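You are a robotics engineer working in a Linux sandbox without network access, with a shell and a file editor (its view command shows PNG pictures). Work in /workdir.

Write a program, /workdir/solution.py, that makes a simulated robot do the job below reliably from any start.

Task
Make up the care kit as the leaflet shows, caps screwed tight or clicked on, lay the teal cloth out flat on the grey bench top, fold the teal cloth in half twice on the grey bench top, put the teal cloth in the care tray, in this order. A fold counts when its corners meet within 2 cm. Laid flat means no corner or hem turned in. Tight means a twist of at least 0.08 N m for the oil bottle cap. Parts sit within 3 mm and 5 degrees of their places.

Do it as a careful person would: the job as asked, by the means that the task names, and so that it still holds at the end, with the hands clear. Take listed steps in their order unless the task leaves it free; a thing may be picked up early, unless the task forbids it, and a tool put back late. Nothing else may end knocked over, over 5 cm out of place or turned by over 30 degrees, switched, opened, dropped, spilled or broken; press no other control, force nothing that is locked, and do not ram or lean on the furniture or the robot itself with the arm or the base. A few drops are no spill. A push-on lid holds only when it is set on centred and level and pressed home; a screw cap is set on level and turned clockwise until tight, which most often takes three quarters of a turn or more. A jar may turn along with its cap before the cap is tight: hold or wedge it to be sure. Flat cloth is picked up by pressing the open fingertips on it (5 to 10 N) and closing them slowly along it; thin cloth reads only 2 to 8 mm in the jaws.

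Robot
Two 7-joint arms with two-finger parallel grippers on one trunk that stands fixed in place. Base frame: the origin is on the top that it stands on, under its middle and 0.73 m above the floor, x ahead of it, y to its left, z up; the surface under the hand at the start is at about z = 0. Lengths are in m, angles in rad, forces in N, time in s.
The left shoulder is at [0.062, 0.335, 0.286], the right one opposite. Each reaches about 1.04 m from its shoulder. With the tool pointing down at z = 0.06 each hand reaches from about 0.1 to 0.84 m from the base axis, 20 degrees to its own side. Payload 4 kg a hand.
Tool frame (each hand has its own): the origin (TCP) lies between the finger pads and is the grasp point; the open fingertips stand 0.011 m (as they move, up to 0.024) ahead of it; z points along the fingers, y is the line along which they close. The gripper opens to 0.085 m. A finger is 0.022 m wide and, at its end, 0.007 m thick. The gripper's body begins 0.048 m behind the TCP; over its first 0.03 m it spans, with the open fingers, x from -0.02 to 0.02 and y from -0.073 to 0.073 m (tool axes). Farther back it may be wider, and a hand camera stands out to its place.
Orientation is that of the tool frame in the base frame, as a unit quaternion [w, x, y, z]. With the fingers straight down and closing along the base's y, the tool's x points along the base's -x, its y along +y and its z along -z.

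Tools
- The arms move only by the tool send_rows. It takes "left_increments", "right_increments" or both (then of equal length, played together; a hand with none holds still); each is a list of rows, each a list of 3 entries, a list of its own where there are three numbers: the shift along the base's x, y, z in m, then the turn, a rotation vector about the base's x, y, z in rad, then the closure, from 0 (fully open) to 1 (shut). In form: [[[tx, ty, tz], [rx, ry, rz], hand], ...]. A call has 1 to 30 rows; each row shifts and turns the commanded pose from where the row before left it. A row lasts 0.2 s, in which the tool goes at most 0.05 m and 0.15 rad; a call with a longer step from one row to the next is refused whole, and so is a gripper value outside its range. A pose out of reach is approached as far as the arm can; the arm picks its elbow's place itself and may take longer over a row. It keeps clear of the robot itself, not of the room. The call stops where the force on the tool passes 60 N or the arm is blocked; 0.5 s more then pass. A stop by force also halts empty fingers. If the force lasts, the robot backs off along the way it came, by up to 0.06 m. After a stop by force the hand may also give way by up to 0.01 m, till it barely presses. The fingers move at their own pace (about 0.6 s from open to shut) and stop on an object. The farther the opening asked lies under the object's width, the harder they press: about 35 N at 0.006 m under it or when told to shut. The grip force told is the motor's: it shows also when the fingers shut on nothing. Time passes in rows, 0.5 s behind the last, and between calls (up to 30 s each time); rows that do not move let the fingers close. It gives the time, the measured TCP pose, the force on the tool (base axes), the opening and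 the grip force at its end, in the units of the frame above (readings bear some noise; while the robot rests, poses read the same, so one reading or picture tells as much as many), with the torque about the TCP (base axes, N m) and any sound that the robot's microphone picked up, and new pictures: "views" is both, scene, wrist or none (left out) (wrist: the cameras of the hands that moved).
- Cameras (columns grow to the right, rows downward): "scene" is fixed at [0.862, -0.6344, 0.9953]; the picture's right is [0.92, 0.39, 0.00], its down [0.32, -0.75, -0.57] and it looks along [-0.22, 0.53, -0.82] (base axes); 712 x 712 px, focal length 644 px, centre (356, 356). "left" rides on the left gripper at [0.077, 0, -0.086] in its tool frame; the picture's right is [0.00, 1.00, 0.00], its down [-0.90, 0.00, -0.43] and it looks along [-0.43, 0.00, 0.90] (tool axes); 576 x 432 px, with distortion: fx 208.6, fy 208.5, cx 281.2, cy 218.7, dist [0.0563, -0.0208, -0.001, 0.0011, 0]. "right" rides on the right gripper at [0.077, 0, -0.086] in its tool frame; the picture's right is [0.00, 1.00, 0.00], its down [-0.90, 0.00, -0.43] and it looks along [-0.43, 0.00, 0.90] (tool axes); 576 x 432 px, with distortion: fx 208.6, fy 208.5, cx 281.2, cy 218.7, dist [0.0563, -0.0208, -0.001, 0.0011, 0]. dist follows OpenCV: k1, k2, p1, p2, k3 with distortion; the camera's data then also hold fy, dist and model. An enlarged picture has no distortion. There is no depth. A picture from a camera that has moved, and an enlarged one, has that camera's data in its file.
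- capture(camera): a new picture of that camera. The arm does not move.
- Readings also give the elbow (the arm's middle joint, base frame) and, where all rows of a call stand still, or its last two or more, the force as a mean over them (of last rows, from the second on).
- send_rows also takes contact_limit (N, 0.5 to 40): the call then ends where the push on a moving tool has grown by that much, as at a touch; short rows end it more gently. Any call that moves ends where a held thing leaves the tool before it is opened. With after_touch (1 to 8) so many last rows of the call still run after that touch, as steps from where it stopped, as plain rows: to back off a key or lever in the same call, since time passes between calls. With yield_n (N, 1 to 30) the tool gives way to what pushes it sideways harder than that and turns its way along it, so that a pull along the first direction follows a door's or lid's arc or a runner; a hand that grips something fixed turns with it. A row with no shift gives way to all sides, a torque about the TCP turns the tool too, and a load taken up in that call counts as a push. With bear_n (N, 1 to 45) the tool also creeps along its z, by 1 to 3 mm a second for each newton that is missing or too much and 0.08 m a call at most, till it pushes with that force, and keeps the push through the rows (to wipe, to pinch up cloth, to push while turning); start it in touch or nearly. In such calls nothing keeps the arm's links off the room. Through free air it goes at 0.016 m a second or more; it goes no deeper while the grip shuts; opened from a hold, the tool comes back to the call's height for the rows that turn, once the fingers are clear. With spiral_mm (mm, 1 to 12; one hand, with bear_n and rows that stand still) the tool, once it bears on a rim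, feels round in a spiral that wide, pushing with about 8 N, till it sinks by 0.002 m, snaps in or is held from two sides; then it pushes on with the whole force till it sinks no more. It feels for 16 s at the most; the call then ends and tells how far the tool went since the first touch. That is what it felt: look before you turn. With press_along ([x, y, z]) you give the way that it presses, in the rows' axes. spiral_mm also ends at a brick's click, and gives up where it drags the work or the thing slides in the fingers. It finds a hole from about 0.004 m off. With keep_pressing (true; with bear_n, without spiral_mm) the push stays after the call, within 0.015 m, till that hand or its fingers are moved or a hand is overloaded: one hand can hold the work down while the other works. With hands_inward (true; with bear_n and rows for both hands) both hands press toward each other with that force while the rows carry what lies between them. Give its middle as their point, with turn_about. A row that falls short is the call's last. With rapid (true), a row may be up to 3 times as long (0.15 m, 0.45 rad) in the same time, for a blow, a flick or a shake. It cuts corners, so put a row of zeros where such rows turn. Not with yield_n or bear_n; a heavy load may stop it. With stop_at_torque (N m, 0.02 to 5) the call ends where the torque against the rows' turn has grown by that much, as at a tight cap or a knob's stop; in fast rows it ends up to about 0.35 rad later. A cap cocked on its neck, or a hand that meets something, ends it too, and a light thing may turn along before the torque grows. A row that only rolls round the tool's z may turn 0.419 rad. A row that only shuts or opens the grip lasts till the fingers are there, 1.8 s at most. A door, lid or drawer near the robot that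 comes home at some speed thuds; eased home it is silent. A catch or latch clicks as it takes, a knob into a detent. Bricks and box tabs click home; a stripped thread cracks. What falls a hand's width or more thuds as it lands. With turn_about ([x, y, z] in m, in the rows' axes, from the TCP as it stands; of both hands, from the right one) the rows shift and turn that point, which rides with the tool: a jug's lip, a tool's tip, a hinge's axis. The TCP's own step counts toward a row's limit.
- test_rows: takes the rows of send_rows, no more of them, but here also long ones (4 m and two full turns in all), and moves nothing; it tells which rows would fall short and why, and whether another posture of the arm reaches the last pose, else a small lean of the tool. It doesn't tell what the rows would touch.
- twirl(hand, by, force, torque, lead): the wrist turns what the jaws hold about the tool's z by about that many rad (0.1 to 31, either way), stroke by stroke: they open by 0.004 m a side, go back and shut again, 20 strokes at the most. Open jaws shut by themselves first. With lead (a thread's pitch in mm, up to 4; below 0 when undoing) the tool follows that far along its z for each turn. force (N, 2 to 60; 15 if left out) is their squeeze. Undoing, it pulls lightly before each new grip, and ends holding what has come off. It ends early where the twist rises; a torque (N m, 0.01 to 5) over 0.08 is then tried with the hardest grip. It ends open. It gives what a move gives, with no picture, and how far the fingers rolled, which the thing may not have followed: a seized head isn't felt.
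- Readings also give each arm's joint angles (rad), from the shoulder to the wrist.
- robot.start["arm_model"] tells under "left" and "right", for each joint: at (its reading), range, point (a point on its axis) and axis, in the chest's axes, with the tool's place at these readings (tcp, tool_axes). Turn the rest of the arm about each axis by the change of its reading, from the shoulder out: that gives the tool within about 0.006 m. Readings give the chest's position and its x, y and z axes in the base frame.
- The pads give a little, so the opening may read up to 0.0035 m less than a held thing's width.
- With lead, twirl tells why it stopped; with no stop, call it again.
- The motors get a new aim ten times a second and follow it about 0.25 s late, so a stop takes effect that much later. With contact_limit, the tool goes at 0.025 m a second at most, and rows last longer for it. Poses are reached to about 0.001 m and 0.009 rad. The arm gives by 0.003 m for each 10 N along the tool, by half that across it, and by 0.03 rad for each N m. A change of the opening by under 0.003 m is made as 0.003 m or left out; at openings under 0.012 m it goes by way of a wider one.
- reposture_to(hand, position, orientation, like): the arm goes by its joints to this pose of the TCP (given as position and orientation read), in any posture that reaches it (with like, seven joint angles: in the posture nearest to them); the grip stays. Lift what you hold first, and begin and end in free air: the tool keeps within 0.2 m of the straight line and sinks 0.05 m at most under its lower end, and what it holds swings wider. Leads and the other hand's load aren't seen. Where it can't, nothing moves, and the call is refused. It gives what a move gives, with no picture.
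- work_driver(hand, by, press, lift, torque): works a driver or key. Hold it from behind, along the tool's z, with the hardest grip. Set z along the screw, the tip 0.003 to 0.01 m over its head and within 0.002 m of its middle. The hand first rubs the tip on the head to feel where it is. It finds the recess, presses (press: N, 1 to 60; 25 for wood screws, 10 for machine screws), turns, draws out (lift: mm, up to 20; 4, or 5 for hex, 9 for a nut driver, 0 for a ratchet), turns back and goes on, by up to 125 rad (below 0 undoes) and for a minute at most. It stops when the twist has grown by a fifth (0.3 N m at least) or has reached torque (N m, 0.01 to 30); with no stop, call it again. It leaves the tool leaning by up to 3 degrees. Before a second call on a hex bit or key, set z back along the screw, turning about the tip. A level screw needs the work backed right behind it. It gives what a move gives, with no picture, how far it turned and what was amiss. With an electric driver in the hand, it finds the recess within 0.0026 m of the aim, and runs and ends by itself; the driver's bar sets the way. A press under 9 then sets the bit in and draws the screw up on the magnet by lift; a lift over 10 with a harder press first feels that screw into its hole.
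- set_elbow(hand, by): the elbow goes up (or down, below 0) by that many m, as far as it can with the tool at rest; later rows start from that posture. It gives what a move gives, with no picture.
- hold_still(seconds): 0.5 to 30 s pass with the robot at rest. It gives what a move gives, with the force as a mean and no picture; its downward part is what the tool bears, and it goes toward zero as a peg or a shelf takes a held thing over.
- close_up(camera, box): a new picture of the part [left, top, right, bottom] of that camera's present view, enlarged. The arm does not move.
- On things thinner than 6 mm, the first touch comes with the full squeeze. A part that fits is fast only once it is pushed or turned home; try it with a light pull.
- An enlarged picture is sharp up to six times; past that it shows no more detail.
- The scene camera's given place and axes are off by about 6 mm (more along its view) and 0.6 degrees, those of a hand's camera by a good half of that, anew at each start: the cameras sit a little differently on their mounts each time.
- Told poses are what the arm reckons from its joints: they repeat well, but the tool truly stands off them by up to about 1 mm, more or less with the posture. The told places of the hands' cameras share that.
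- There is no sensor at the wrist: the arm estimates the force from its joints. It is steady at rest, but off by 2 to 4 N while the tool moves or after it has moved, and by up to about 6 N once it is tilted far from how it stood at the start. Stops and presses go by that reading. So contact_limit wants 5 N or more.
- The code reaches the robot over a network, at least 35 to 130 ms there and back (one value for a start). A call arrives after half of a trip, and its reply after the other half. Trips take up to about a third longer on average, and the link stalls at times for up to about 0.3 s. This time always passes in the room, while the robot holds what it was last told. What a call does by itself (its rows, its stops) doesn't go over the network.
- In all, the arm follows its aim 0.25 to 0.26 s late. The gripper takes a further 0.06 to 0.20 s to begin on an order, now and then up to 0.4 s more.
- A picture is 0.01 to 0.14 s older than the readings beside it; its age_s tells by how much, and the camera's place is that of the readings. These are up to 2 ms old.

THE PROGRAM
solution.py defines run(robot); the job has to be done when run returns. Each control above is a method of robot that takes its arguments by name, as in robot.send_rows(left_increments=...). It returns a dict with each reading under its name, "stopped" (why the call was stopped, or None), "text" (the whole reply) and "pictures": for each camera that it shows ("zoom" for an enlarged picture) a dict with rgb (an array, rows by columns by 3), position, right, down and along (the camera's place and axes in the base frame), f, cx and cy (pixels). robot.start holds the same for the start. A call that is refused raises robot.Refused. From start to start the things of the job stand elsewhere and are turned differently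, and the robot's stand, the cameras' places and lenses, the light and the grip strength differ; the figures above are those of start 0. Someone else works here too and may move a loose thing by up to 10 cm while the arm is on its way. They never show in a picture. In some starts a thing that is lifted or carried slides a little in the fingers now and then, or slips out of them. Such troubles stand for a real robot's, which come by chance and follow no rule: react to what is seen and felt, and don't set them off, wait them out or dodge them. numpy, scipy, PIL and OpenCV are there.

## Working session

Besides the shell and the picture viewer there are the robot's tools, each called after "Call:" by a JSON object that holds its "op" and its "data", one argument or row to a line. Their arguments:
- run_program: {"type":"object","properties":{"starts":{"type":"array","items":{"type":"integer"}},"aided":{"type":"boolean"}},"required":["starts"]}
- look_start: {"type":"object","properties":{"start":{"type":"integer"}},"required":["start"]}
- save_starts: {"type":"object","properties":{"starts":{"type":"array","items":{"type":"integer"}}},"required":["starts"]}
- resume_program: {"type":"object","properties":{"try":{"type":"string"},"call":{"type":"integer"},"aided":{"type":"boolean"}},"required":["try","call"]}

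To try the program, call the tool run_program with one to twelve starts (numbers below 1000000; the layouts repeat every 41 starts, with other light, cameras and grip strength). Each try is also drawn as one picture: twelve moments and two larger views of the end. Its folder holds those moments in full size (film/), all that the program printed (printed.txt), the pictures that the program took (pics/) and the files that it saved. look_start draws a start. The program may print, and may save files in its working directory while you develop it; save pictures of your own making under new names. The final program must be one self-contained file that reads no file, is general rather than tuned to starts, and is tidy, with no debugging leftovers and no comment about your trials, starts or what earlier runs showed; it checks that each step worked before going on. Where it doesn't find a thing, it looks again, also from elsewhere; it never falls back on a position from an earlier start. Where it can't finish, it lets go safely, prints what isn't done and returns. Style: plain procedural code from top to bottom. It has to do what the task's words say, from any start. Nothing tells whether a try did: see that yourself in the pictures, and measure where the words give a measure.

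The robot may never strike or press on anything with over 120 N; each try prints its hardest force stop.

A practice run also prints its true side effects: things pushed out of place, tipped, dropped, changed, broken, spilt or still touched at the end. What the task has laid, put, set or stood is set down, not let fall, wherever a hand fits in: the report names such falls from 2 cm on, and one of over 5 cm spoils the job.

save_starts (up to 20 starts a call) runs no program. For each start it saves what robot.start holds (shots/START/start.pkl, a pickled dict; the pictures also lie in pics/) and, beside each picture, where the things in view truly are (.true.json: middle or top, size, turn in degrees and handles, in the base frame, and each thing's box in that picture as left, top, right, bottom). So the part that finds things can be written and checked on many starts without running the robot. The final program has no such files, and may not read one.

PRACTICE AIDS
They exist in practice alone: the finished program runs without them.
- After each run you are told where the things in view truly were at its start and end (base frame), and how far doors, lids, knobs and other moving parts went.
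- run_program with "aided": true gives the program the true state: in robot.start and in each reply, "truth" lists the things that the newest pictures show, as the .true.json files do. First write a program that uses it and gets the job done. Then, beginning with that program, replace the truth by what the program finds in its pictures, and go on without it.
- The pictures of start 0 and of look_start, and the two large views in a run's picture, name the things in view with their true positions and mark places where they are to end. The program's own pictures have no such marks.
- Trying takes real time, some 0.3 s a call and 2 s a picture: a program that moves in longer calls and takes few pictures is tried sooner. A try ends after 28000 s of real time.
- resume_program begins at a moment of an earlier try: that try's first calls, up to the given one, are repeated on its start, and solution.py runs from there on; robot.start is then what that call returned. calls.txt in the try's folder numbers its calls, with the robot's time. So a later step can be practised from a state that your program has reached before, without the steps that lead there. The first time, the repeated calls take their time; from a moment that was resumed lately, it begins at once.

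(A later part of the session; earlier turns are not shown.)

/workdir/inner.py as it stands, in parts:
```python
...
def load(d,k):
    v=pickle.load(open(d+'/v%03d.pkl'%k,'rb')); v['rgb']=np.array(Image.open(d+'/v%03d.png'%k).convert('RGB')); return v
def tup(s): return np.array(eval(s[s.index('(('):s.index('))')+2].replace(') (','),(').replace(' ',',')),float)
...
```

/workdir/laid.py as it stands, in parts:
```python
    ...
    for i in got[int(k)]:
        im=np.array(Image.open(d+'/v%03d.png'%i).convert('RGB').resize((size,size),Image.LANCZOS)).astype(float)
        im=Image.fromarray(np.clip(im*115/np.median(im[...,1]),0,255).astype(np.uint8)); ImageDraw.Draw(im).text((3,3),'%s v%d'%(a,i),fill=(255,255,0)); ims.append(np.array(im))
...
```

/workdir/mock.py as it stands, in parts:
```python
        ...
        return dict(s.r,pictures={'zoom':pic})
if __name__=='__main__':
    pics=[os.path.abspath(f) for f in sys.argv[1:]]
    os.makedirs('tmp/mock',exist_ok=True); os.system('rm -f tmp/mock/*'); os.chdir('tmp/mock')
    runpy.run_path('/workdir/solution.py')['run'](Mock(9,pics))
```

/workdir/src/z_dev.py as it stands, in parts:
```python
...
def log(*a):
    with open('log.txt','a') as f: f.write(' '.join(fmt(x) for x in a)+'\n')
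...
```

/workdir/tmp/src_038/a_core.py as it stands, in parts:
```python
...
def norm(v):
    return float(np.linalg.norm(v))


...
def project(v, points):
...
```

View /workdir/tmp/m.png

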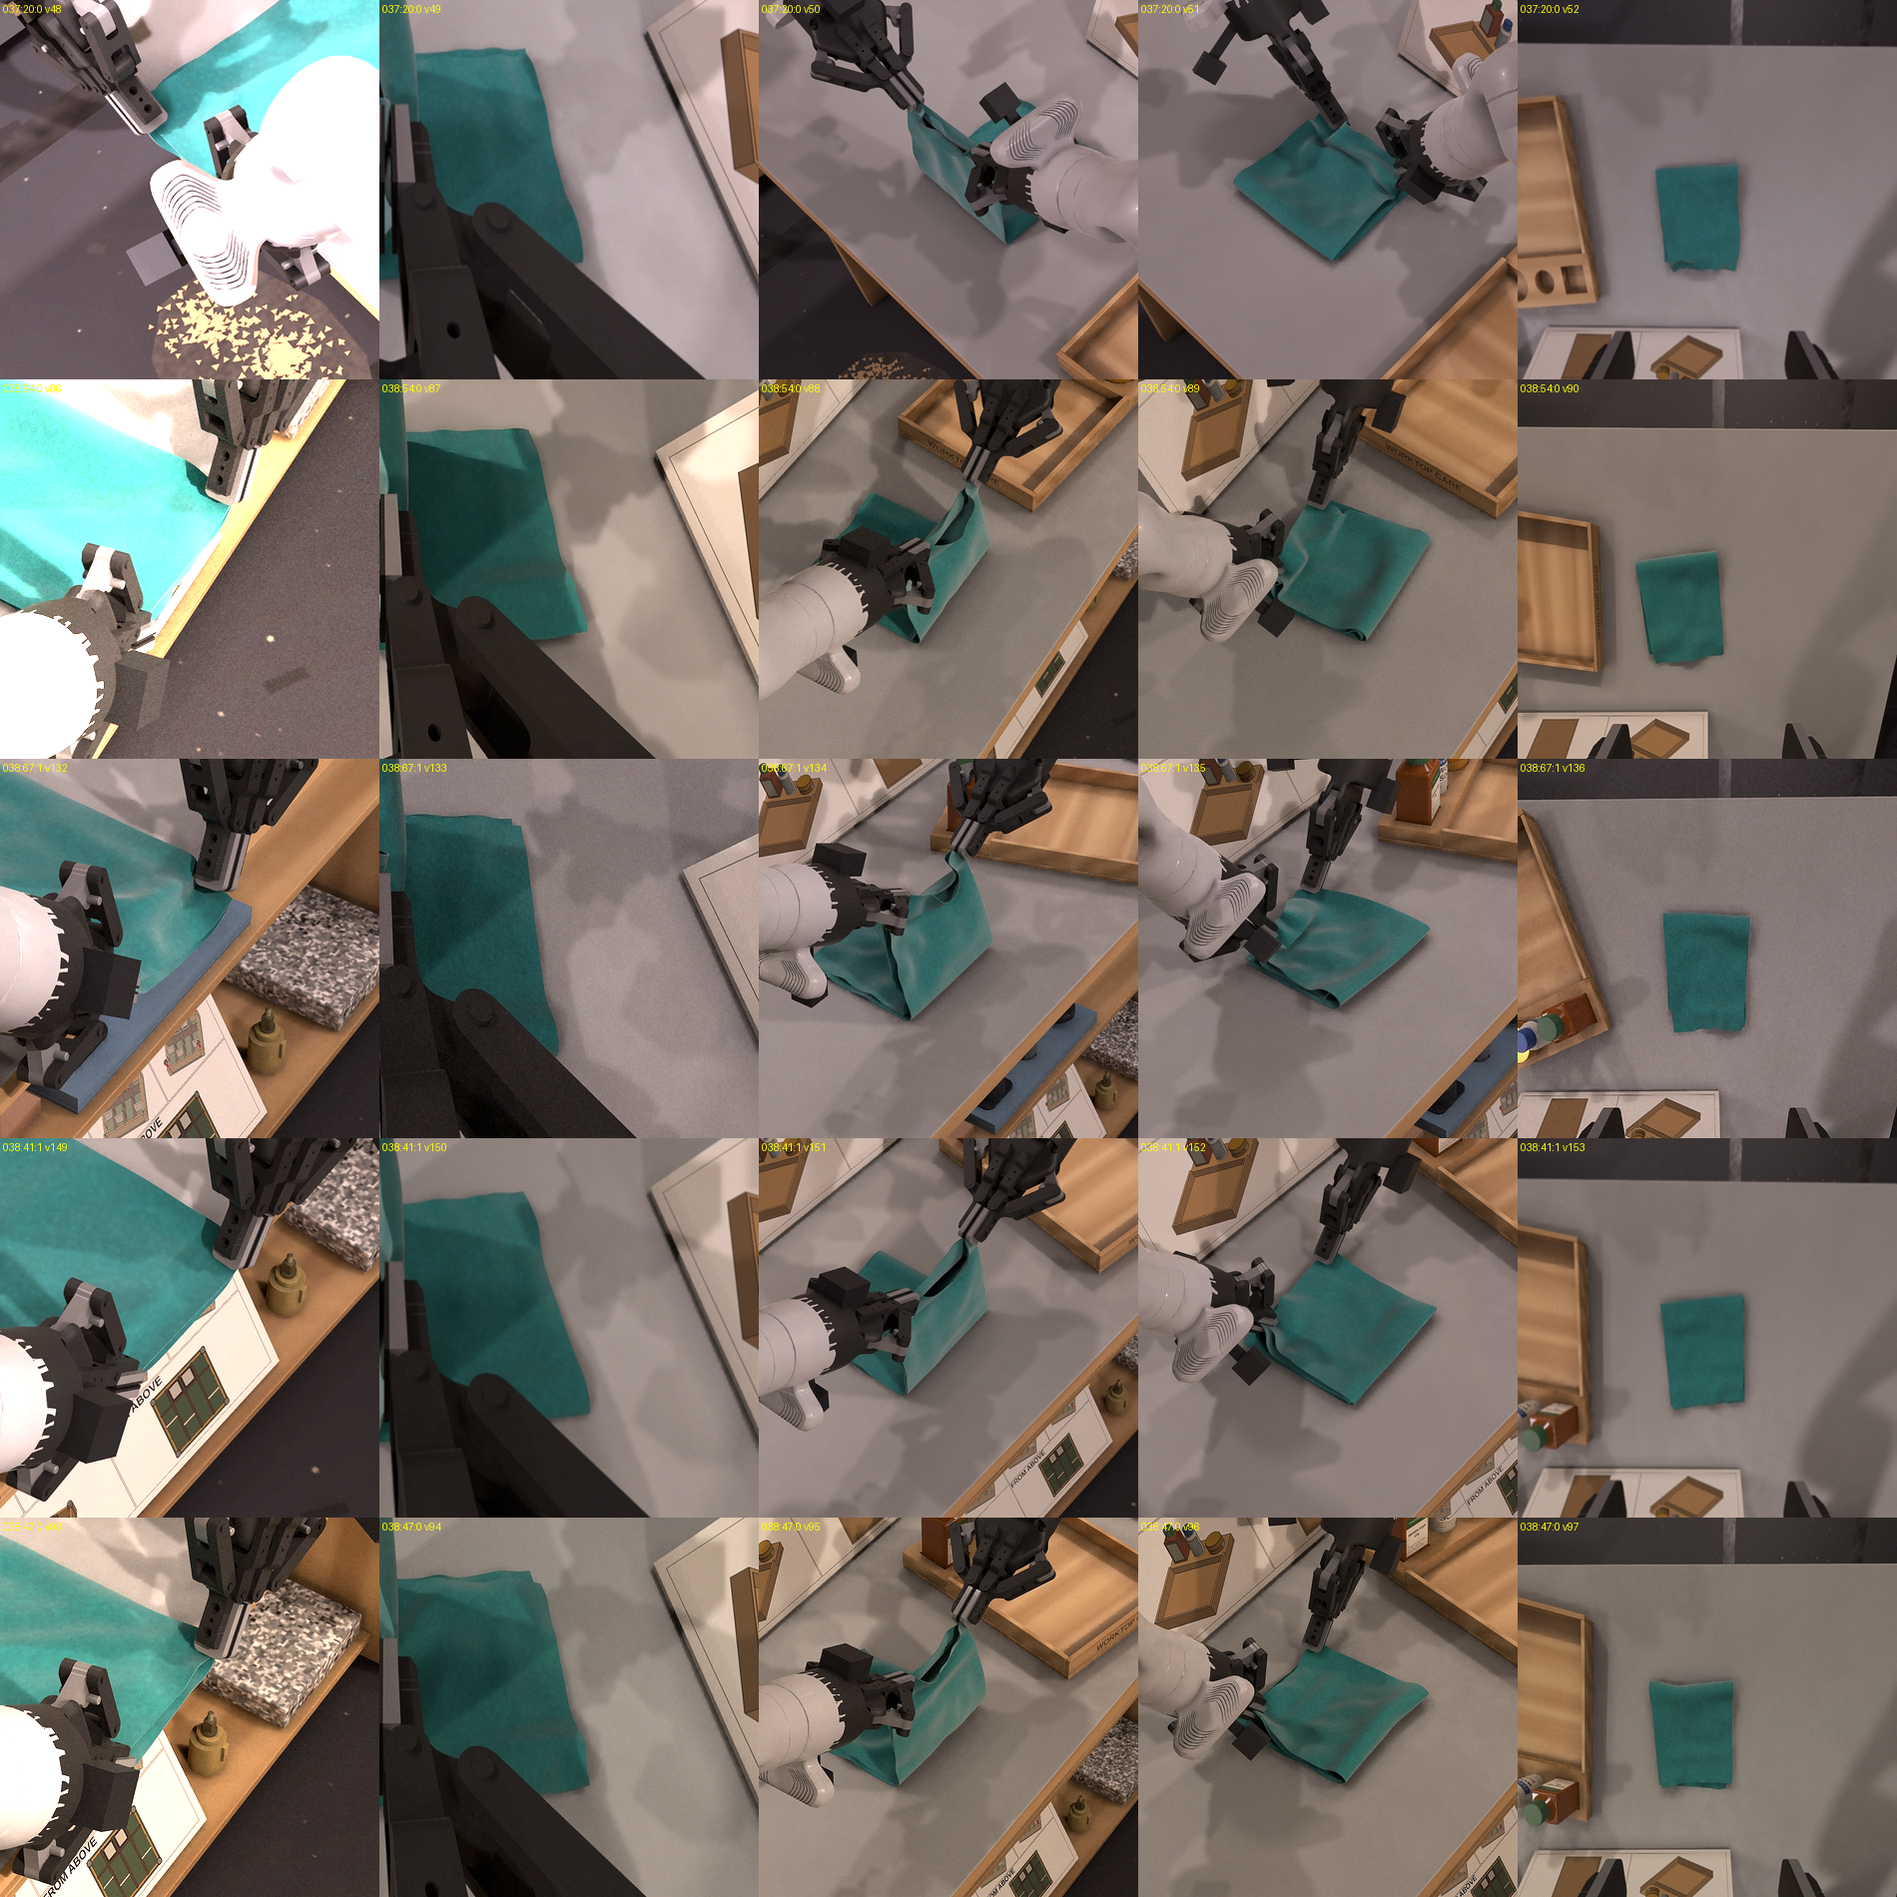

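```bash
cd /workdir; cat > dec2.py <<'EOF'
import sys,re,glob,numpy as np
def tup(s): return np.array(eval(s[s.index('(('):s.index('))')+2].replace(') (','),(').replace(' ',',')),float)
def arrs(l): return [np.array(eval(x)) for x in re.findall(r'\[\[.*?\]\]',l)]
T={}
for run in sys.argv[1:]:
  for d in sorted(glob.glob('/workdir/runs/%s_start*'%run),key=lambda d:int(d.split('start')[1])):
    L=open(d+'/log.txt').read().split('\n'); st={}
    for l in L:
        if l.startswith('TRUTH'):
            t=l.split()[2]; C=1000*tup(l)
            if t.startswith('slid') or t=='flat': st={'slid':C}
            if t in('fold1','fold2') and 'laid' in st and 'near' in st:
                n=int(t[-1]); H=st['hang']; o=np.argsort(H[:,2]); bot,top=o[:2],o[2:]
                if n==1:
                    top=top[np.argsort(-H[top,1])]; bot=bot[np.argsort(-H[bot,1])]; pairs=[(0,[top[0]],[bot[0]]),(1,[top[1]],[bot[1]])]
                else: pairs=[(1,top,bot)]
                for k,a,b in pairs:
                    m=lambda X,i:X[i].mean(0)
                    fx=1000*st['first'][k][0]
                    r=[m(st['slid'],a)[0]-739, 1000*st['near0'][k][0]-m(st['slid'],b)[0], m(st['clamped'],b)[0]-m(st['slid'],b)[0], m(H,b)[0]-m(st['clamped'],b)[0], m(st['laid'],b)[0]-m(H,b)[0],
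                       293-(fx-m(st['slid'],b)[0]), 293-(fx-m(st['clamped'],b)[0]), m(st['clamped'],a)[0]-fx, m(H,a)[2], m(C,a)[0]-m(C,b)[0]]
                    T.setdefault((n,k),[]).append((run+' '+d.split('start')[1],r))
        elif l.startswith('STAGE'): st[l.split()[1]]=tup(l)
        elif l.startswith('FOLD '): st['first']=arrs(l)[0]
        elif l.startswith('EDGE'): st['near0']=arrs(l)[0]
        elif l.startswith('NEAR'): st['near']=arrs(l)[0]
np.set_printoptions(precision=2,suppress=True,linewidth=200)
for key,R in T.items():
    print(key,'       over nearErr scoopDraw riseDraw lateDrag mat0 mat1 grip hangZ fin')
    for s,r in sorted(R,key=lambda t:t[1][-1]): print('%8s'%s,' '.join('%7.1f'%x for x in r))
    A=np.array([r for _,r in R]); print('corr',np.corrcoef(A.T)[-1])
EOF
python3 dec2.py 037 038
```

```text
(1, 0)        over nearErr scoopDraw riseDraw lateDrag mat0 mat1 grip hangZ fin
  037 12    17.0     0.0    10.0     1.0    -2.0    -0.5     9.5     2.5   137.0    -2.0
  038 52    15.0     1.5     8.0     0.0    -1.0    -0.5     7.5     2.5   136.0    -1.0
  038 54    14.0    -0.6    13.0     2.0     1.0     3.5    16.5    -5.5   132.0    -1.0
  037 21    14.0     0.4     5.0     0.0    -4.0    -0.5     4.5     2.5   137.0     2.0
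  037 22    16.0    -2.0     3.0    -4.0    -2.0     7.5    10.5     3.5   138.0     2.0
  038 48    15.0     0.4     3.0    -3.0    -2.0     4.5     7.5     4.5   139.0     2.0
  037 20    17.0    -1.4     2.0     0.0   -12.0     9.5    11.5     6.5   136.0     3.0
  037 23    16.0    -0.2     5.0    -4.0    -4.0     0.5     5.5     1.5   138.0     3.0
  038 68    14.0     0.3     6.0    -2.0    -2.0     7.5    13.5     3.5   136.0     3.0
  037 14    15.0    -1.3     4.0    -8.0    -1.0     4.5     8.5     5.5   138.0     4.0
  038 68    16.0    -2.5     3.0    -1.0    -2.0     4.5     7.5     3.5   137.0     4.0
  038 65    15.0    -2.3     3.0    -1.0     0.0     4.5     7.5     2.5   138.0     5.0
  037 16    14.0    -0.5     4.0    -8.0    -7.0     7.5    11.5     5.5   138.0     6.0
  037 17    18.0     0.5     5.0    -6.0    -6.0     2.5     7.5     5.5   140.0     6.0
  037 18    15.0    -0.4     2.0    -2.0    -7.0     5.5     7.5    -2.5   135.0     6.0
  038 41     9.0     0.7     5.0   -11.0    -5.0     4.5     9.5     8.5   144.0     6.0
  038 67    17.0    -0.7     5.0     0.0    -7.0     2.5     7.5    -2.5   138.0     6.0
   037 8    10.0    -0.1     4.0     0.0    -9.0     6.5    10.5     1.5   131.0     8.0
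  038 67    18.0    -2.6     1.0     0.0    -5.0    10.5    11.5     2.5   137.0     8.0
  038 60    14.0     0.8    10.0     0.0    -6.0    -0.5     9.5    -4.5   134.0     9.0
  037 10    17.0     1.4     3.0    -6.0    -6.0     4.5     7.5     1.5   134.0    10.0
  038 60    12.0     2.0     4.0    -4.0   -10.0     0.5     4.5    -3.5   135.0    11.0
  038 47    15.0    -0.1     3.0    -1.0    -2.0     4.5     7.5    -1.5   135.0    12.0
  038 48    13.0    -3.2     1.0     0.0    -5.0     4.5     5.5   -10.5   127.0    12.0
  038 50    14.0    -0.3     4.0    -1.0    -7.0     3.5     7.5    -0.5   133.0    12.0
  038 49     8.0    -1.6     6.0    -7.0    -7.0     1.5     7.5    -6.5   123.0    14.0
  038 41    16.0    -0.9     5.0   -12.0   -12.0     7.5    12.5    -1.5   126.0    18.0
  038 65    12.0     0.6     6.0   -10.0   -16.0     2.5     8.5    -1.5   130.0    21.0
corr [-0.34 -0.01 -0.26 -0.51 -0.71  0.1  -0.16 -0.46 -0.62  1.  ]
(1, 1)        over nearErr scoopDraw riseDraw lateDrag mat0 mat1 grip hangZ fin
  037 16    20.0    -3.7     4.0     3.0    -4.0    10.5    14.5    -2.5   139.0    -9.0
  037 23    16.0     0.2     9.0     2.0     2.0    -0.5     8.5    -1.5   138.0    -8.0
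  038 67    18.0    -2.3     7.0     0.0     0.0     2.5     9.5    -1.5   139.0    -4.0
   037 8    16.0    -0.3     7.0     0.0     2.0     6.5    13.5    -0.5   139.0    -3.0
  037 17    20.0    -0.1     3.0     3.0     3.0     1.5     4.5     1.5   141.0    -3.0
  037 18    19.0    -1.3     0.0     0.0     0.0     7.5     7.5     3.5   140.0    -3.0
  038 41    15.0    -0.4     6.0     3.0     2.0     4.5    10.5     1.5   139.0    -3.0
  038 60    18.0    -0.3     5.0     2.0     3.0     0.5     5.5    -3.5   138.0    -3.0
  037 14    20.0    -0.9     6.0     2.0     0.0     3.5     9.5    -0.5   139.0    -1.0
  038 41    18.0     1.8     5.0     6.0     7.0     1.5     6.5     0.5   137.0    -1.0
  038 48    14.0     0.9     7.0     2.0     1.0     3.5    10.5    -1.5   136.0    -1.0
  038 54    19.0    -1.9     6.0    -6.0    -5.0     0.5     6.5    -2.5   138.0    -1.0
  037 22    20.0    -2.4     1.0     1.0    -1.0     6.5     7.5     2.5   138.0     0.0
  038 60    19.0     0.8     9.0    -1.0     1.0     5.5    14.5    -2.5   136.0     0.0
  038 68    16.0     0.3     3.0     0.0     1.0     2.5     5.5    -1.5   136.0     0.0
  037 20    16.0    -3.1     5.0     0.0     0.0     5.5    10.5    -9.5   131.0     1.0
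  038 47    16.0     1.6     8.0     0.0     0.0    -2.5     5.5    -5.5   133.0     1.0
  038 48    16.0     1.8     0.0     0.0    -1.0     4.5     4.5    -0.5   140.0     1.0
  038 52     9.0     0.2     8.0    -2.0    -4.0     3.5    11.5   -10.5   126.0     2.0
  037 10    19.0    -1.4     4.0     2.0     0.0     2.5     6.5    -1.5   137.0     3.0
  038 50    21.0    -2.4     1.0     0.0     0.0     5.5     6.5     2.5   140.0     3.0
  037 21    16.0     2.2     6.0     0.0     2.0    -2.5     3.5    -2.5   136.0     4.0
  038 49    18.0     1.3    10.0     4.0     2.0    -0.5     9.5    -2.5   136.0     6.0
  038 65    19.0     1.0     6.0     7.0     3.0     1.5     7.5    -4.5   133.0     6.0
  038 67    17.0    -1.6     2.0     1.0     0.0     4.5     6.5    -4.5   137.0     6.0
  038 65    18.0    -0.1     2.0    -1.0    -2.0    -0.5     1.5    -1.5   134.0     9.0
  037 12    11.0    -0.6     2.0    -3.0     0.0     7.5     9.5    -7.5   129.0    10.0
  038 68    14.0    -0.5     1.0     2.0     0.0     0.5     1.5   -11.5   128.0    11.0
corr [-0.3   0.23 -0.28 -0.11 -0.04 -0.25 -0.47 -0.47 -0.62  1.  ]
(2, 1)        over nearErr scoopDraw riseDraw lateDrag mat0 mat1 grip hangZ fin
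  037 20    20.0    -2.5     7.0    -1.0     0.5     5.0    12.0     1.5   142.5   -20.5
  038 67    16.5    -5.3    18.0     0.0    -1.0    -2.0    16.0    -3.0   141.5   -19.5
  038 54    17.0    -1.6     1.5     0.0     3.0    -0.5     1.0    -5.5   139.0   -16.0
  037 21    15.0    -0.1    19.0    -0.5    -1.0     1.0    20.0    -5.0   142.0   -12.0
  037 10    16.5     0.0    15.5     0.0    -1.0    -1.0    14.5    -2.5   143.5    -7.0
  037 16    20.5    -0.8     4.0     0.0     0.0     7.0    11.0     2.5   143.5    -7.0
  038 67    17.5    -1.6    11.5     1.0     2.0     0.5    12.0    -2.5   139.5    -6.0
  037 23    22.5    -0.7     4.0    -0.5    -1.0     9.5    13.5     2.5   148.5    -5.5
  037 14    21.0    -1.0     5.0    -0.5     0.0     6.0    11.0     2.5   145.0    -5.0
  037 22    20.0    -1.3     6.0     0.0     0.5     4.5    10.5    -2.0   146.0    -4.5
   037 8    19.5    -2.0     3.5     2.0     0.0     7.5    11.0    -0.5   141.5    -3.0
  038 41    18.0    -3.6     7.5    -1.0     0.5     7.0    14.5    -0.5   143.5    -2.5
  038 50    22.0    -2.6     6.0    -0.5    -1.0     5.0    11.0     3.5   141.5    -2.5
  038 49    20.0    -4.2     6.0     0.5    -2.5    11.0    17.0     4.0   141.0    -1.5
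  037 17    20.0    -0.5     3.0    -0.5    -1.0     6.5     9.5     1.0   146.5    -1.0
  037 18    20.5     1.9     4.5     0.0    -0.5     7.0    11.5    -3.0   143.5    -0.5
  038 41    17.5     0.8     3.5     0.0    -1.5     4.0     7.5    -1.5   144.0     0.0
  037 12    16.0    -2.6     6.0     0.0    -2.0     4.0    10.0    -5.5   137.5     1.0
  038 60    21.5     2.4     2.0     0.0    -0.5     6.0     8.0     2.5   145.5     1.0
  038 60    16.0    -3.9     2.0     0.5    -2.5    -3.0    -1.0    -3.5   136.5     1.5
  038 48    15.5    -1.0     5.5    -0.5     0.0     1.0     6.5    -2.0   139.5     2.5
  038 65    18.0     1.5    11.0     4.0     2.0     0.5    11.5    -1.0   139.0     2.5
  038 52    17.0    -2.8     8.5    -0.5    -2.0     9.5    18.0    -1.0   136.0     4.5
  038 65    14.0    -3.0     8.5     0.5    -1.0     8.5    17.0    -6.0   134.5     6.5
  038 47    16.5     3.5     1.0    -1.0    -3.5     2.0     3.0    -2.5   139.5    10.5
corr [-0.14  0.35 -0.41  0.16 -0.45  0.28 -0.18 -0.03 -0.3   1.  ]
```

```bash
cd /workdir; cat > corn2.py <<'EOF'
import sys,re,pickle,glob,numpy as np,cv2
from PIL import Image
exec(open('/workdir/solution.py').read())
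def load(d,k):
    v=pickle.load(open(d+'/v%03d.pkl'%k,'rb')); v['rgb']=np.array(Image.open(d+'/v%03d.png'%k).convert('RGB')); return v
def tup(s): return np.array(eval(s[s.index('(('):s.index('))')+2].replace(') (','),(').replace(' ',',')),float)
def cases(runs,tags):
  for run in runs:
    for d in sorted(glob.glob('/workdir/runs/%s_start*'%run),key=lambda d:int(d.split('start')[1])):
        L=open(d+'/log.txt').read().split('\n')
        for i,l in enumerate(L):
            if l.startswith('TRUTH') and l.split()[2] in tags and L[i+1].startswith('  snap'):
                k=int(L[i+1].split()[1]); yield run,d,d.split('start')[1],l.split()[2],tup(l),load(d,k-1),load(d,k)
if __name__=='__main__':
    ims=[]; N=330
    for run,d,s,tag,C,v0,v in cases(sys.argv[2:],sys.argv[1].split(',')):
        mx=1000*max(norm(a-b) for a in C for b in C)
        if mx>60: continue
        c=np.median(C,0); u=project(v,c[None])[0]; r=int(0.04*v['f']/((c-v['p'])@v['R'][:,2]))
        im=cv2.getRectSubPix(v['rgb'],(2*r,2*r),tuple(map(float,u))); k=N/(2*r); im=cv2.resize(im,(N,N),interpolation=cv2.INTER_CUBIC)
        im=np.clip(im*(110/np.median(im[...,1])),0,255).astype(np.uint8)
        for p in project(v,C): cv2.circle(im,tuple(int(x) for x in (p-u)*k+N/2),2,(255,0,0),-1)
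        cv2.putText(im,'%s %s %s %d px%d'%(run,s,tag,mx,2*r),(3,14),0,0.5,(255,255,0),1); ims.append(im)
    while len(ims)%5: ims.append(0*ims[0])
    Image.fromarray(np.vstack([np.hstack(ims[i:i+5]) for i in range(0,len(ims),5)])).save('/workdir/tmp/m.png')
EOF
python3 corn2.py end,fold2 038; sed -n '/^def snap/,/^def plan_view/p' src/a_core.py
```

```text
def snap(camera, centre, radius, height=None):
    """An enlarged picture of a ball round centre, or of a drum of that half height."""
    v = camera_now(camera)
    if height is None:
        across = frame(centre - v["p"], v["R"][:, 1])
        rim = [centre + radius * across @ heading(a) for a in np.arange(12) * np.pi / 6]
    else:
        rim = [centre + radius * heading(a) + EZ * z for a in np.arange(12) * np.pi / 6 for z in (-height, height)]
    uv = project(v, rim)
    size = vec(v["rgb"].shape[1], v["rgb"].shape[0])
    low, high = np.clip(uv.min(0), 0, size), np.clip(uv.max(0), 0, size)
    half = np.minimum(np.maximum((high - low) / 2, size / 12), size / 2)
    middle = np.clip((low + high) / 2, half, size - half)
    box = [int(round(b)) for b in (*(middle - half), *(middle + half))]
    reply = note(S["robot"].close_up(camera=camera, box=box))
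    v = view_of(camera, reply["pictures"]["zoom"])
    trace("snap", reply, v)
    return v


def hand_for_eye(h, eye, R):
    """Where the TCP has to be for the hand's camera to be at eye."""
    return vec(*eye) - R @ vec(0.077, 0, -0.086)


def plan_view(v, centre, half, z=0.0, pitch=0.001, image=None):
```

View /workdir/tmp/m.png

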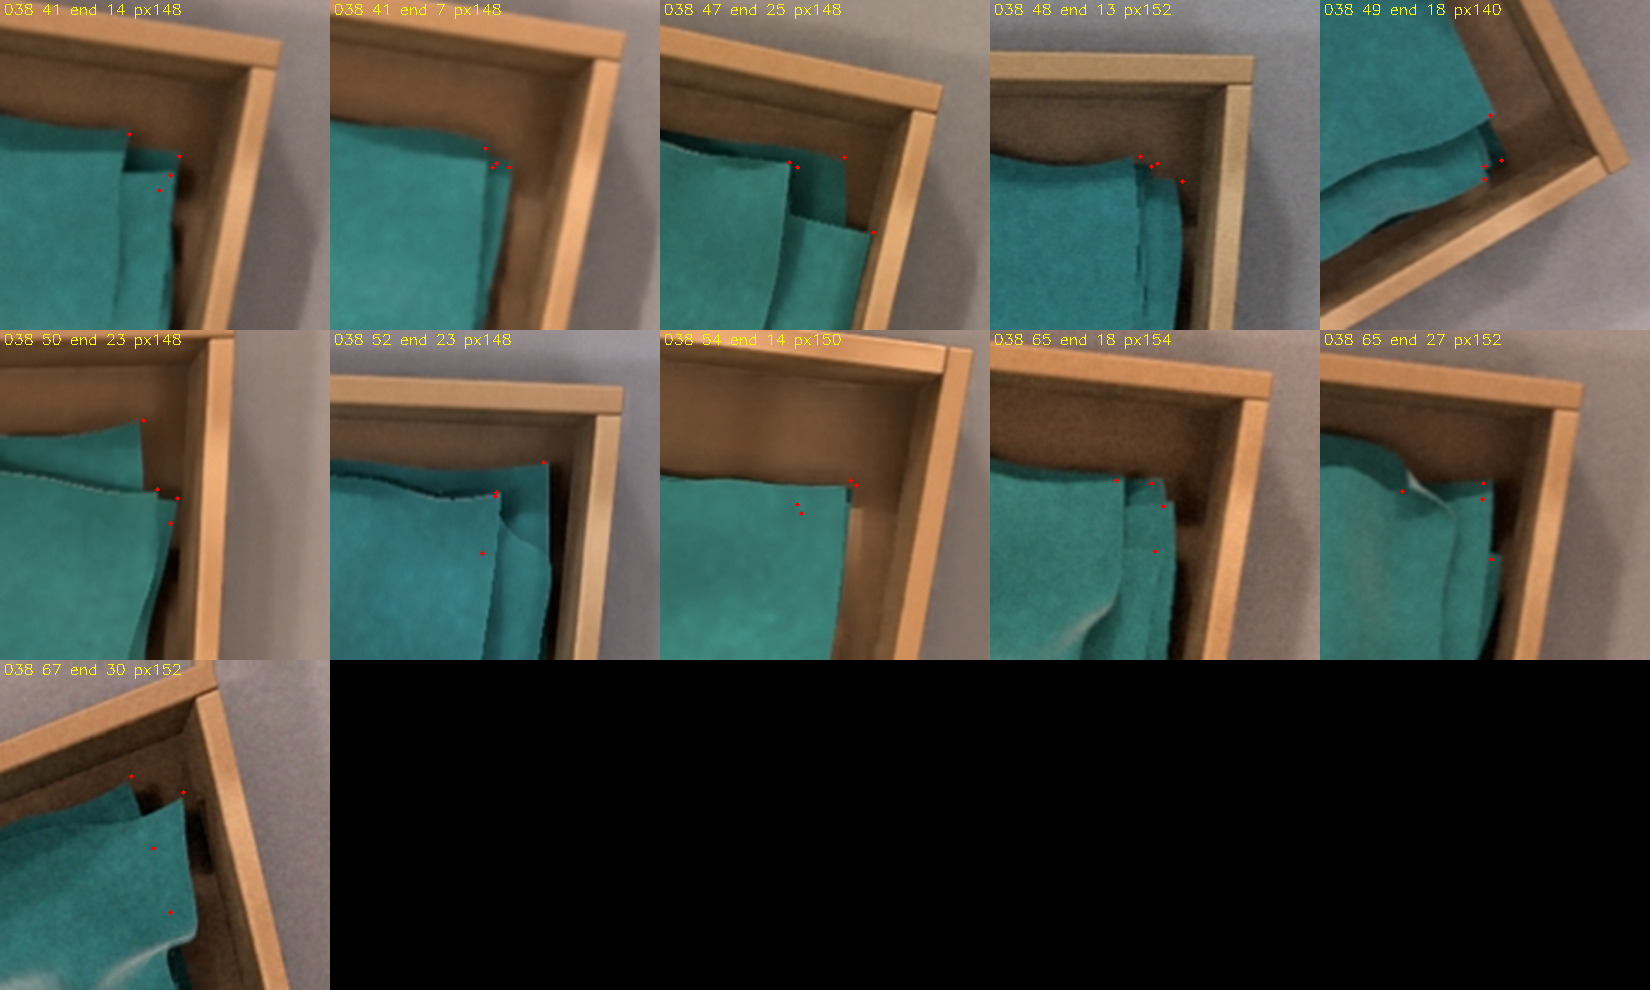

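```bash
cd /workdir; cat > corn3.py <<'EOF'
import sys; sys.argv=sys.argv[:1]+['x']+sys.argv[1:]
src=open('/workdir/corn2.py').read().split("if __name__")[0]; exec(src)
ims=[]; N=270
def after(runs,tags):
  for run in runs:
    for d in sorted(glob.glob('/workdir/runs/%s_start*'%run),key=lambda d:int(d.split('start')[1])):
        L=open(d+'/log.txt').read().split('\n')
        for i,l in enumerate(L):
            if l.startswith('TRUTH') and l.split()[2] in tags:
                k=next((int(x.split()[1]) for x in L[i+1:i+4] if x.startswith('  snap')),None)
                if k: yield run,d,d.split('start')[1],l.split()[2],tup(l),load(d,k)
for run,d,s,tag,C,v in after(sys.argv[3:],[sys.argv[2]]):
    o=np.argsort(-C[:,1])
    for pr in ((o[:2],o[2:]) if tag=='fold1' else (o,)):
        c=C[pr].mean(0); u=project(v,c[None])[0]; r=int(0.04*v['f']/((c-v['p'])@v['R'][:,2]))
        im=cv2.getRectSubPix(v['rgb'],(2*r,2*r),tuple(map(float,u))); k=N/(2*r); im=cv2.resize(im,(N,N),interpolation=cv2.INTER_CUBIC)
        im=np.clip(im*(120/np.median(im[...,1])),0,255).astype(np.uint8)
        for p in project(v,C[pr]): cv2.circle(im,tuple(int(x) for x in (p-u)*k+N/2),2,(255,0,0),-1)
        cv2.putText(im,'%s %s %d px%d'%(s,tag,1000*max(norm(a-b) for a in C[pr] for b in C[pr]),2*r),(3,14),0,0.5,(255,255,0),1); ims.append(im)
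while len(ims)%6: ims.append(0*ims[0])
Image.fromarray(np.vstack([np.hstack(ims[i:i+6]) for i in range(0,len(ims),6)])).save('/workdir/tmp/m.png')
EOF
python3 corn3.py fold1 038
```

```text
(no output)
```

View /workdir/tmp/m.png

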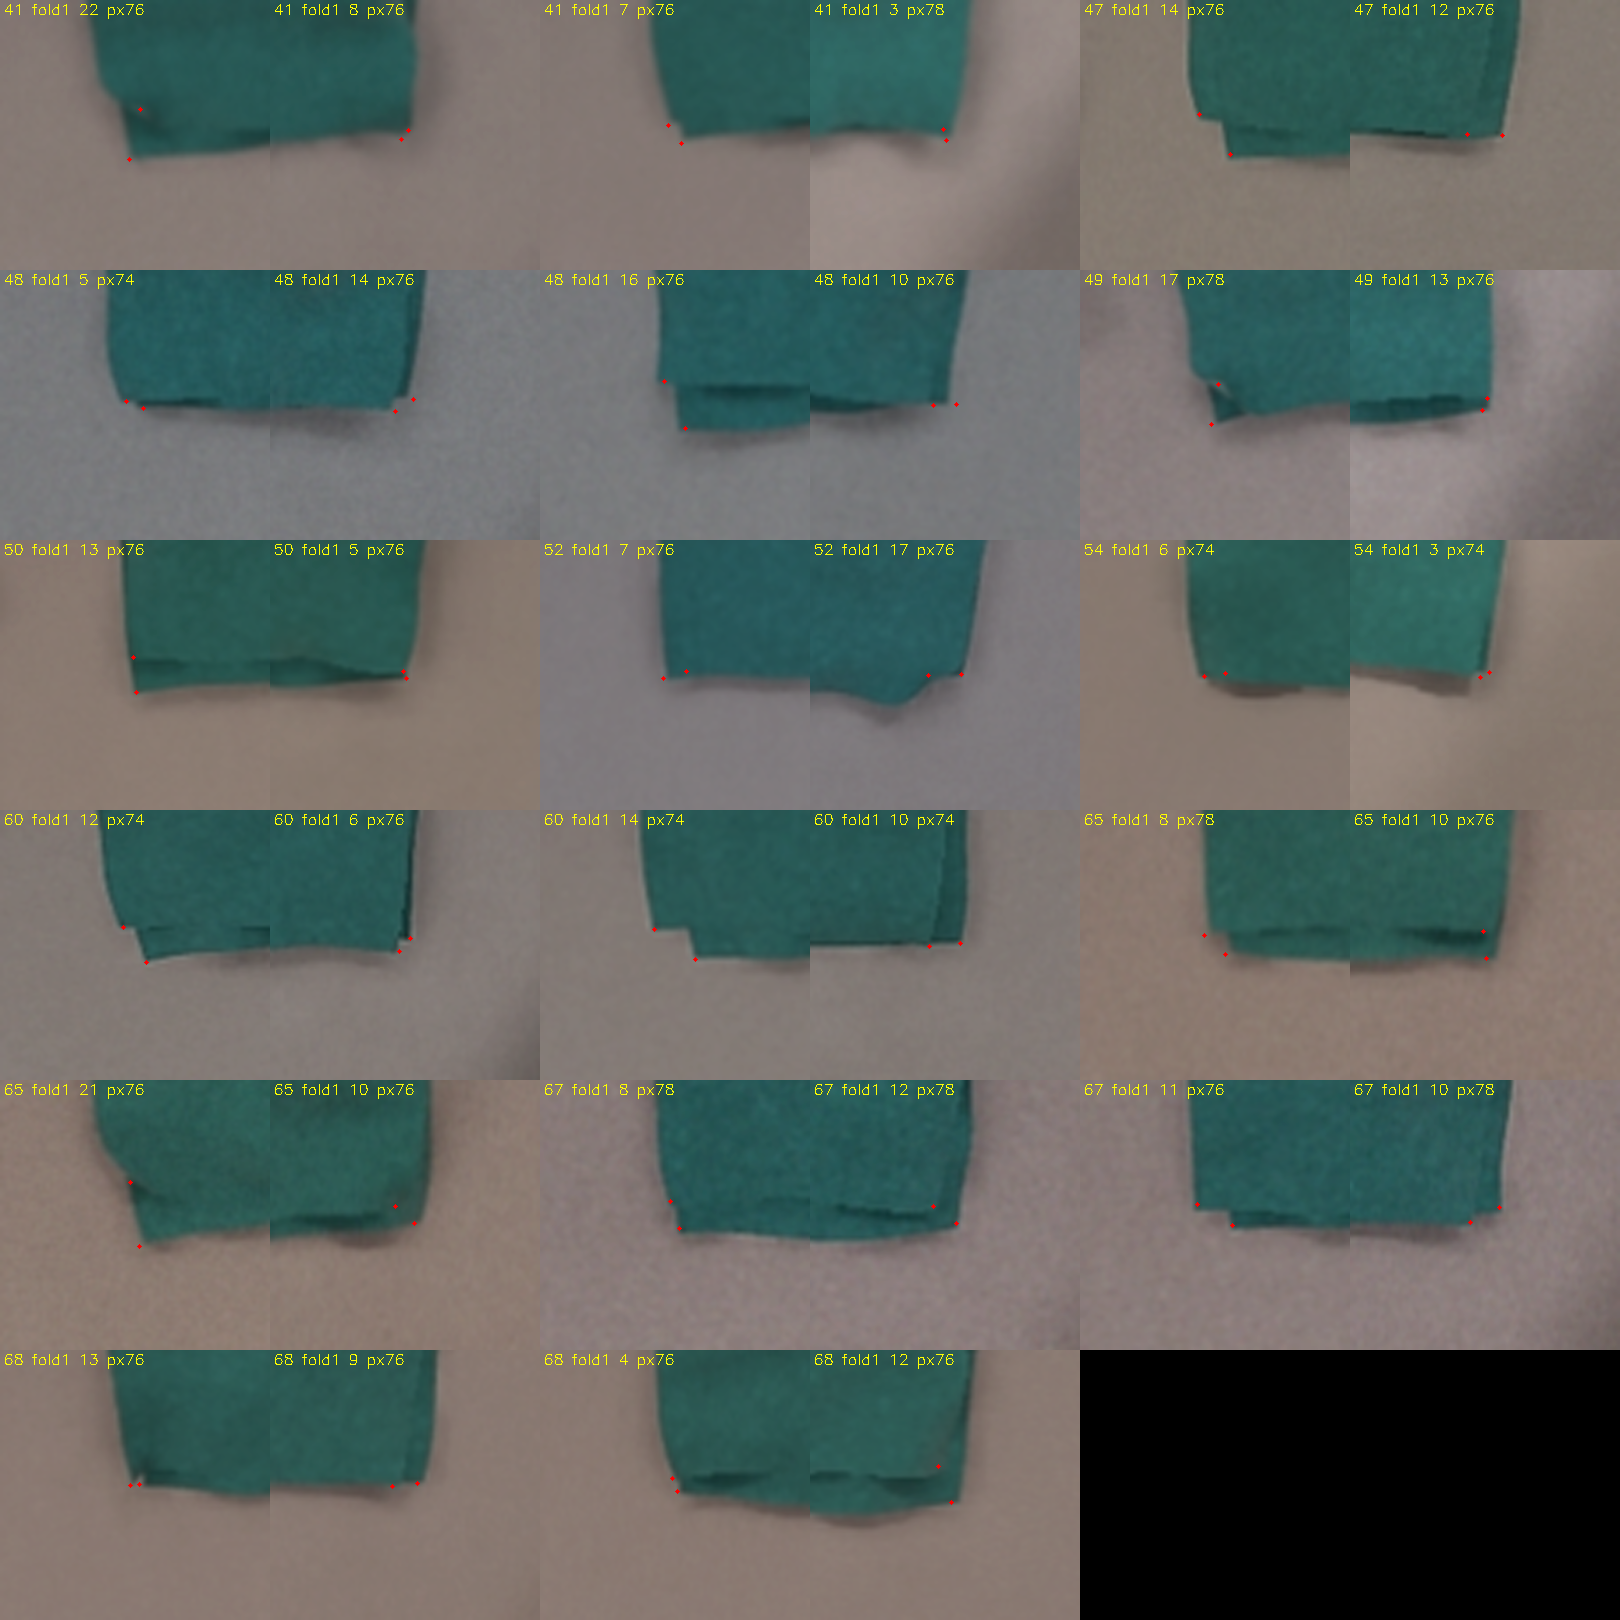

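```bash
cd /workdir; cat sheet.py; for s in 47 49 52 60 65 67 68 41 48; do echo "$s: $(awk '/^FOLDED/{f=1} f&&/^(GAPS|TRUTH)/{ if($1=="GAPS"){sub(/\) \(.*/,")");printf "%s ",substr($0,6)} else printf "%s%s ",$3,$4}' runs/038_start$s/log.txt | sed 's/.*\(endA\|fold2A0.2[57] (\)/\1/' | cut -c1-420)"; done; ls runs/038_start47/d*plan* | wc -l;  ls runs/038_start49/d*plan* | wc -l
```

```text
import glob,sys,numpy as np,cv2
from PIL import Image
# sheet.py RUN size n start:a-b ...
run,size,n=sys.argv[1],int(sys.argv[2]),int(sys.argv[3]); rows=[]
for arg in sys.argv[4:]:
    s,r=arg.split(':'); a,b=map(int,r.split('-'))
    fs=sorted(glob.glob('/workdir/runs/%s_start%s/d*_plan.png'%(run,s)))[a:b]
    ims=[cv2.resize(np.array(Image.open(f)),(size,size*440//480),interpolation=cv2.INTER_AREA) for f in fs]
    while len(ims)%n: ims.append(np.zeros_like(ims[0]))
    rows+=[np.hstack(ims[i:i+n]) for i in range(0,len(ims),n)]
Image.fromarray(np.vstack(rows)).save('/workdir/tmp/m.png')
47: endA0.25 oneA0.27 (0.0064) oneA0.17 (0.0068) oneA0.21 (0.0032) oneA0.21 (0.006) endsA0.20 (0.004 0.0056) oneA0.23 (0.0068) endsA0.21 (0.0029 0.0036) endsA0.23 (0.0085 0.0056) oneA0.18 (0.0048) endsA0.26 
49: endA0.23 oneA0.24 (0.0056) oneA0.16 (0.0036) oneA0.17 (0.0036) oneA0.15 (0.0032) endsA0.22 (0.002 0.0036) hemA0.26 (0.0 0.0028) hemA0.29 (0.002 0.0028) hemA0.41 (0.0024 0.0024) scrA0.80 (0.0024 0.002) scrA0.95 (0.002 0.002) nearA0.93 brushedA0.96 scrA0.96 (0.002 0.002) nearA0.93 brushedA0.97 scrA0.97 (0.002 0.002) nearA0.95 brushedA0.97 scrA0.97 
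52: endA0.24 oneA0.25 (0.0029) endsA0.20 (0.0029 0.004) endsA0.20 (0.0032 0.0036) oneA0.21 (0.0032) oneA0.26 (0.0088) oneA0.26 (0.0043) endsA0.27 (0.0059 0.0036) scrA0.32 (0.0023 0.0023) hemA0.35 (0.002 0.002) scrA0.88 (0.002 0.002) nearA0.97 brushedA0.98 smoothedA0.97 smoothedA0.97 smoothedA0.97 smoothedA0.97 smoothedA0.97 smoothedA0.97 scrA0.97 (0.002 0.002) nearA0.95 brushedA0.96 smoothedA0.95 smoothedA0.96 smoothedA0
60: slid2A0.50 slid2A0.50 slid2A0.50 (0.002 0.002) fold2A0.25 endsA0.26 (0.012 0.0053) scrA0.40 (0.002 0.0027) scrA0.44 (0.002 0.002) nearA0.93 smoothedA0.96 centredA0.96 smoothedA0.96 smoothedA0.97 smoothedA0.97 flatA0.97 slid1A0.96 (0.0015 0.0015) fold1A0.50 slid2A0.50 slid2A0.50 (0.002 0.002) fold2A0.26 slid4A0.25 (0.0008 0.0032) oneA0.21 (0.0035) oneA0.26 (0.0027) endsA0.30 (0.006 0.0075) endsA0.18 (0.006 0.004) oneA
65: endA0.23 oneA0.24 (0.0032) oneA0.18 (0.0095) oneA0.23 (0.0029) endsA0.26 (0.0023 0.0059) oneA0.23 
67: endA0.22 oneA0.23 (0.0029) endsA0.28 (0.0024 0.0029) hemA0.34 (0.002 0.002) scrA0.83 (0.002 0.002) nearA0.96 smoothedA0.98 smoothedA0.98 smoothedA0.99 flatA0.99 slid1A0.99 (0.0015 0.0015) fold1A0.51 slid2A0.50 slid2A0.50 (0.0015 0.002) fold2A0.27 endsA0.27 (0.002 0.0024) scrA0.29 (0.002 0.0029) oneA0.30 (0.0035) endsA0.34 (0.002 0.0035) scrA0.28 (0.0024 0.0015) hemA0.63 
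68: scrA0.48 (0.002 0.0029) scrA0.44 (0.002 0.0044) oneA0.50 (0.0024) endsA0.40 (0.0024 0.0024) hemA0.31 (0.0035 0.002) oneA0.44 (0.0015) endsA0.41 (0.0024 0.002) hemA0.59 (0.002 0.002) nearA0.89 brushedA0.93 scrA0.93 (0.002 0.002) nearA0.94 brushedA0.96 scrA0.96 (0.002 0.002) nearA0.95 brushedA0.96 smoothedA0.98 smoothedA0.99 smoothedA0.99 flatA0.99 slid1A0.99 (0.0015 0.0015) fold1A0.49 scrA0.49 (0.0029 0.002) hemA0.50 
41: endA0.24 
48: endA0.23 oneA0.24 (0.0021) endsA0.28 (0.0027 0.0036) hemA0.28 (0.0027 0.0024) oneA0.31 (0.0024) endsA0.45 (0.0021 0.0024) scrA0.52 (0.0024 0.0015) scrA0.81 (0.0021 0.0021) nearA0.96 brushedA0.97 smoothedA0.98 smoothedA0.99 smoothedA1.00 flatA1.00 slid1A0.98 (0.0015 0.0015) fold1A0.50 scrA0.50 (0.0021 0.0021) scrA0.47 (0.0015 0.0021) hemA0.91 (0.0021 0.0021) scrA0.93 (0.0021 0.0021) scrA0.91 
32
42
```

```bash
cd /workdir; python3 sheet.py 038 220 8 47:22-32 49:22-38 68:18-34 52:35-51
```

```text
(no output)
```

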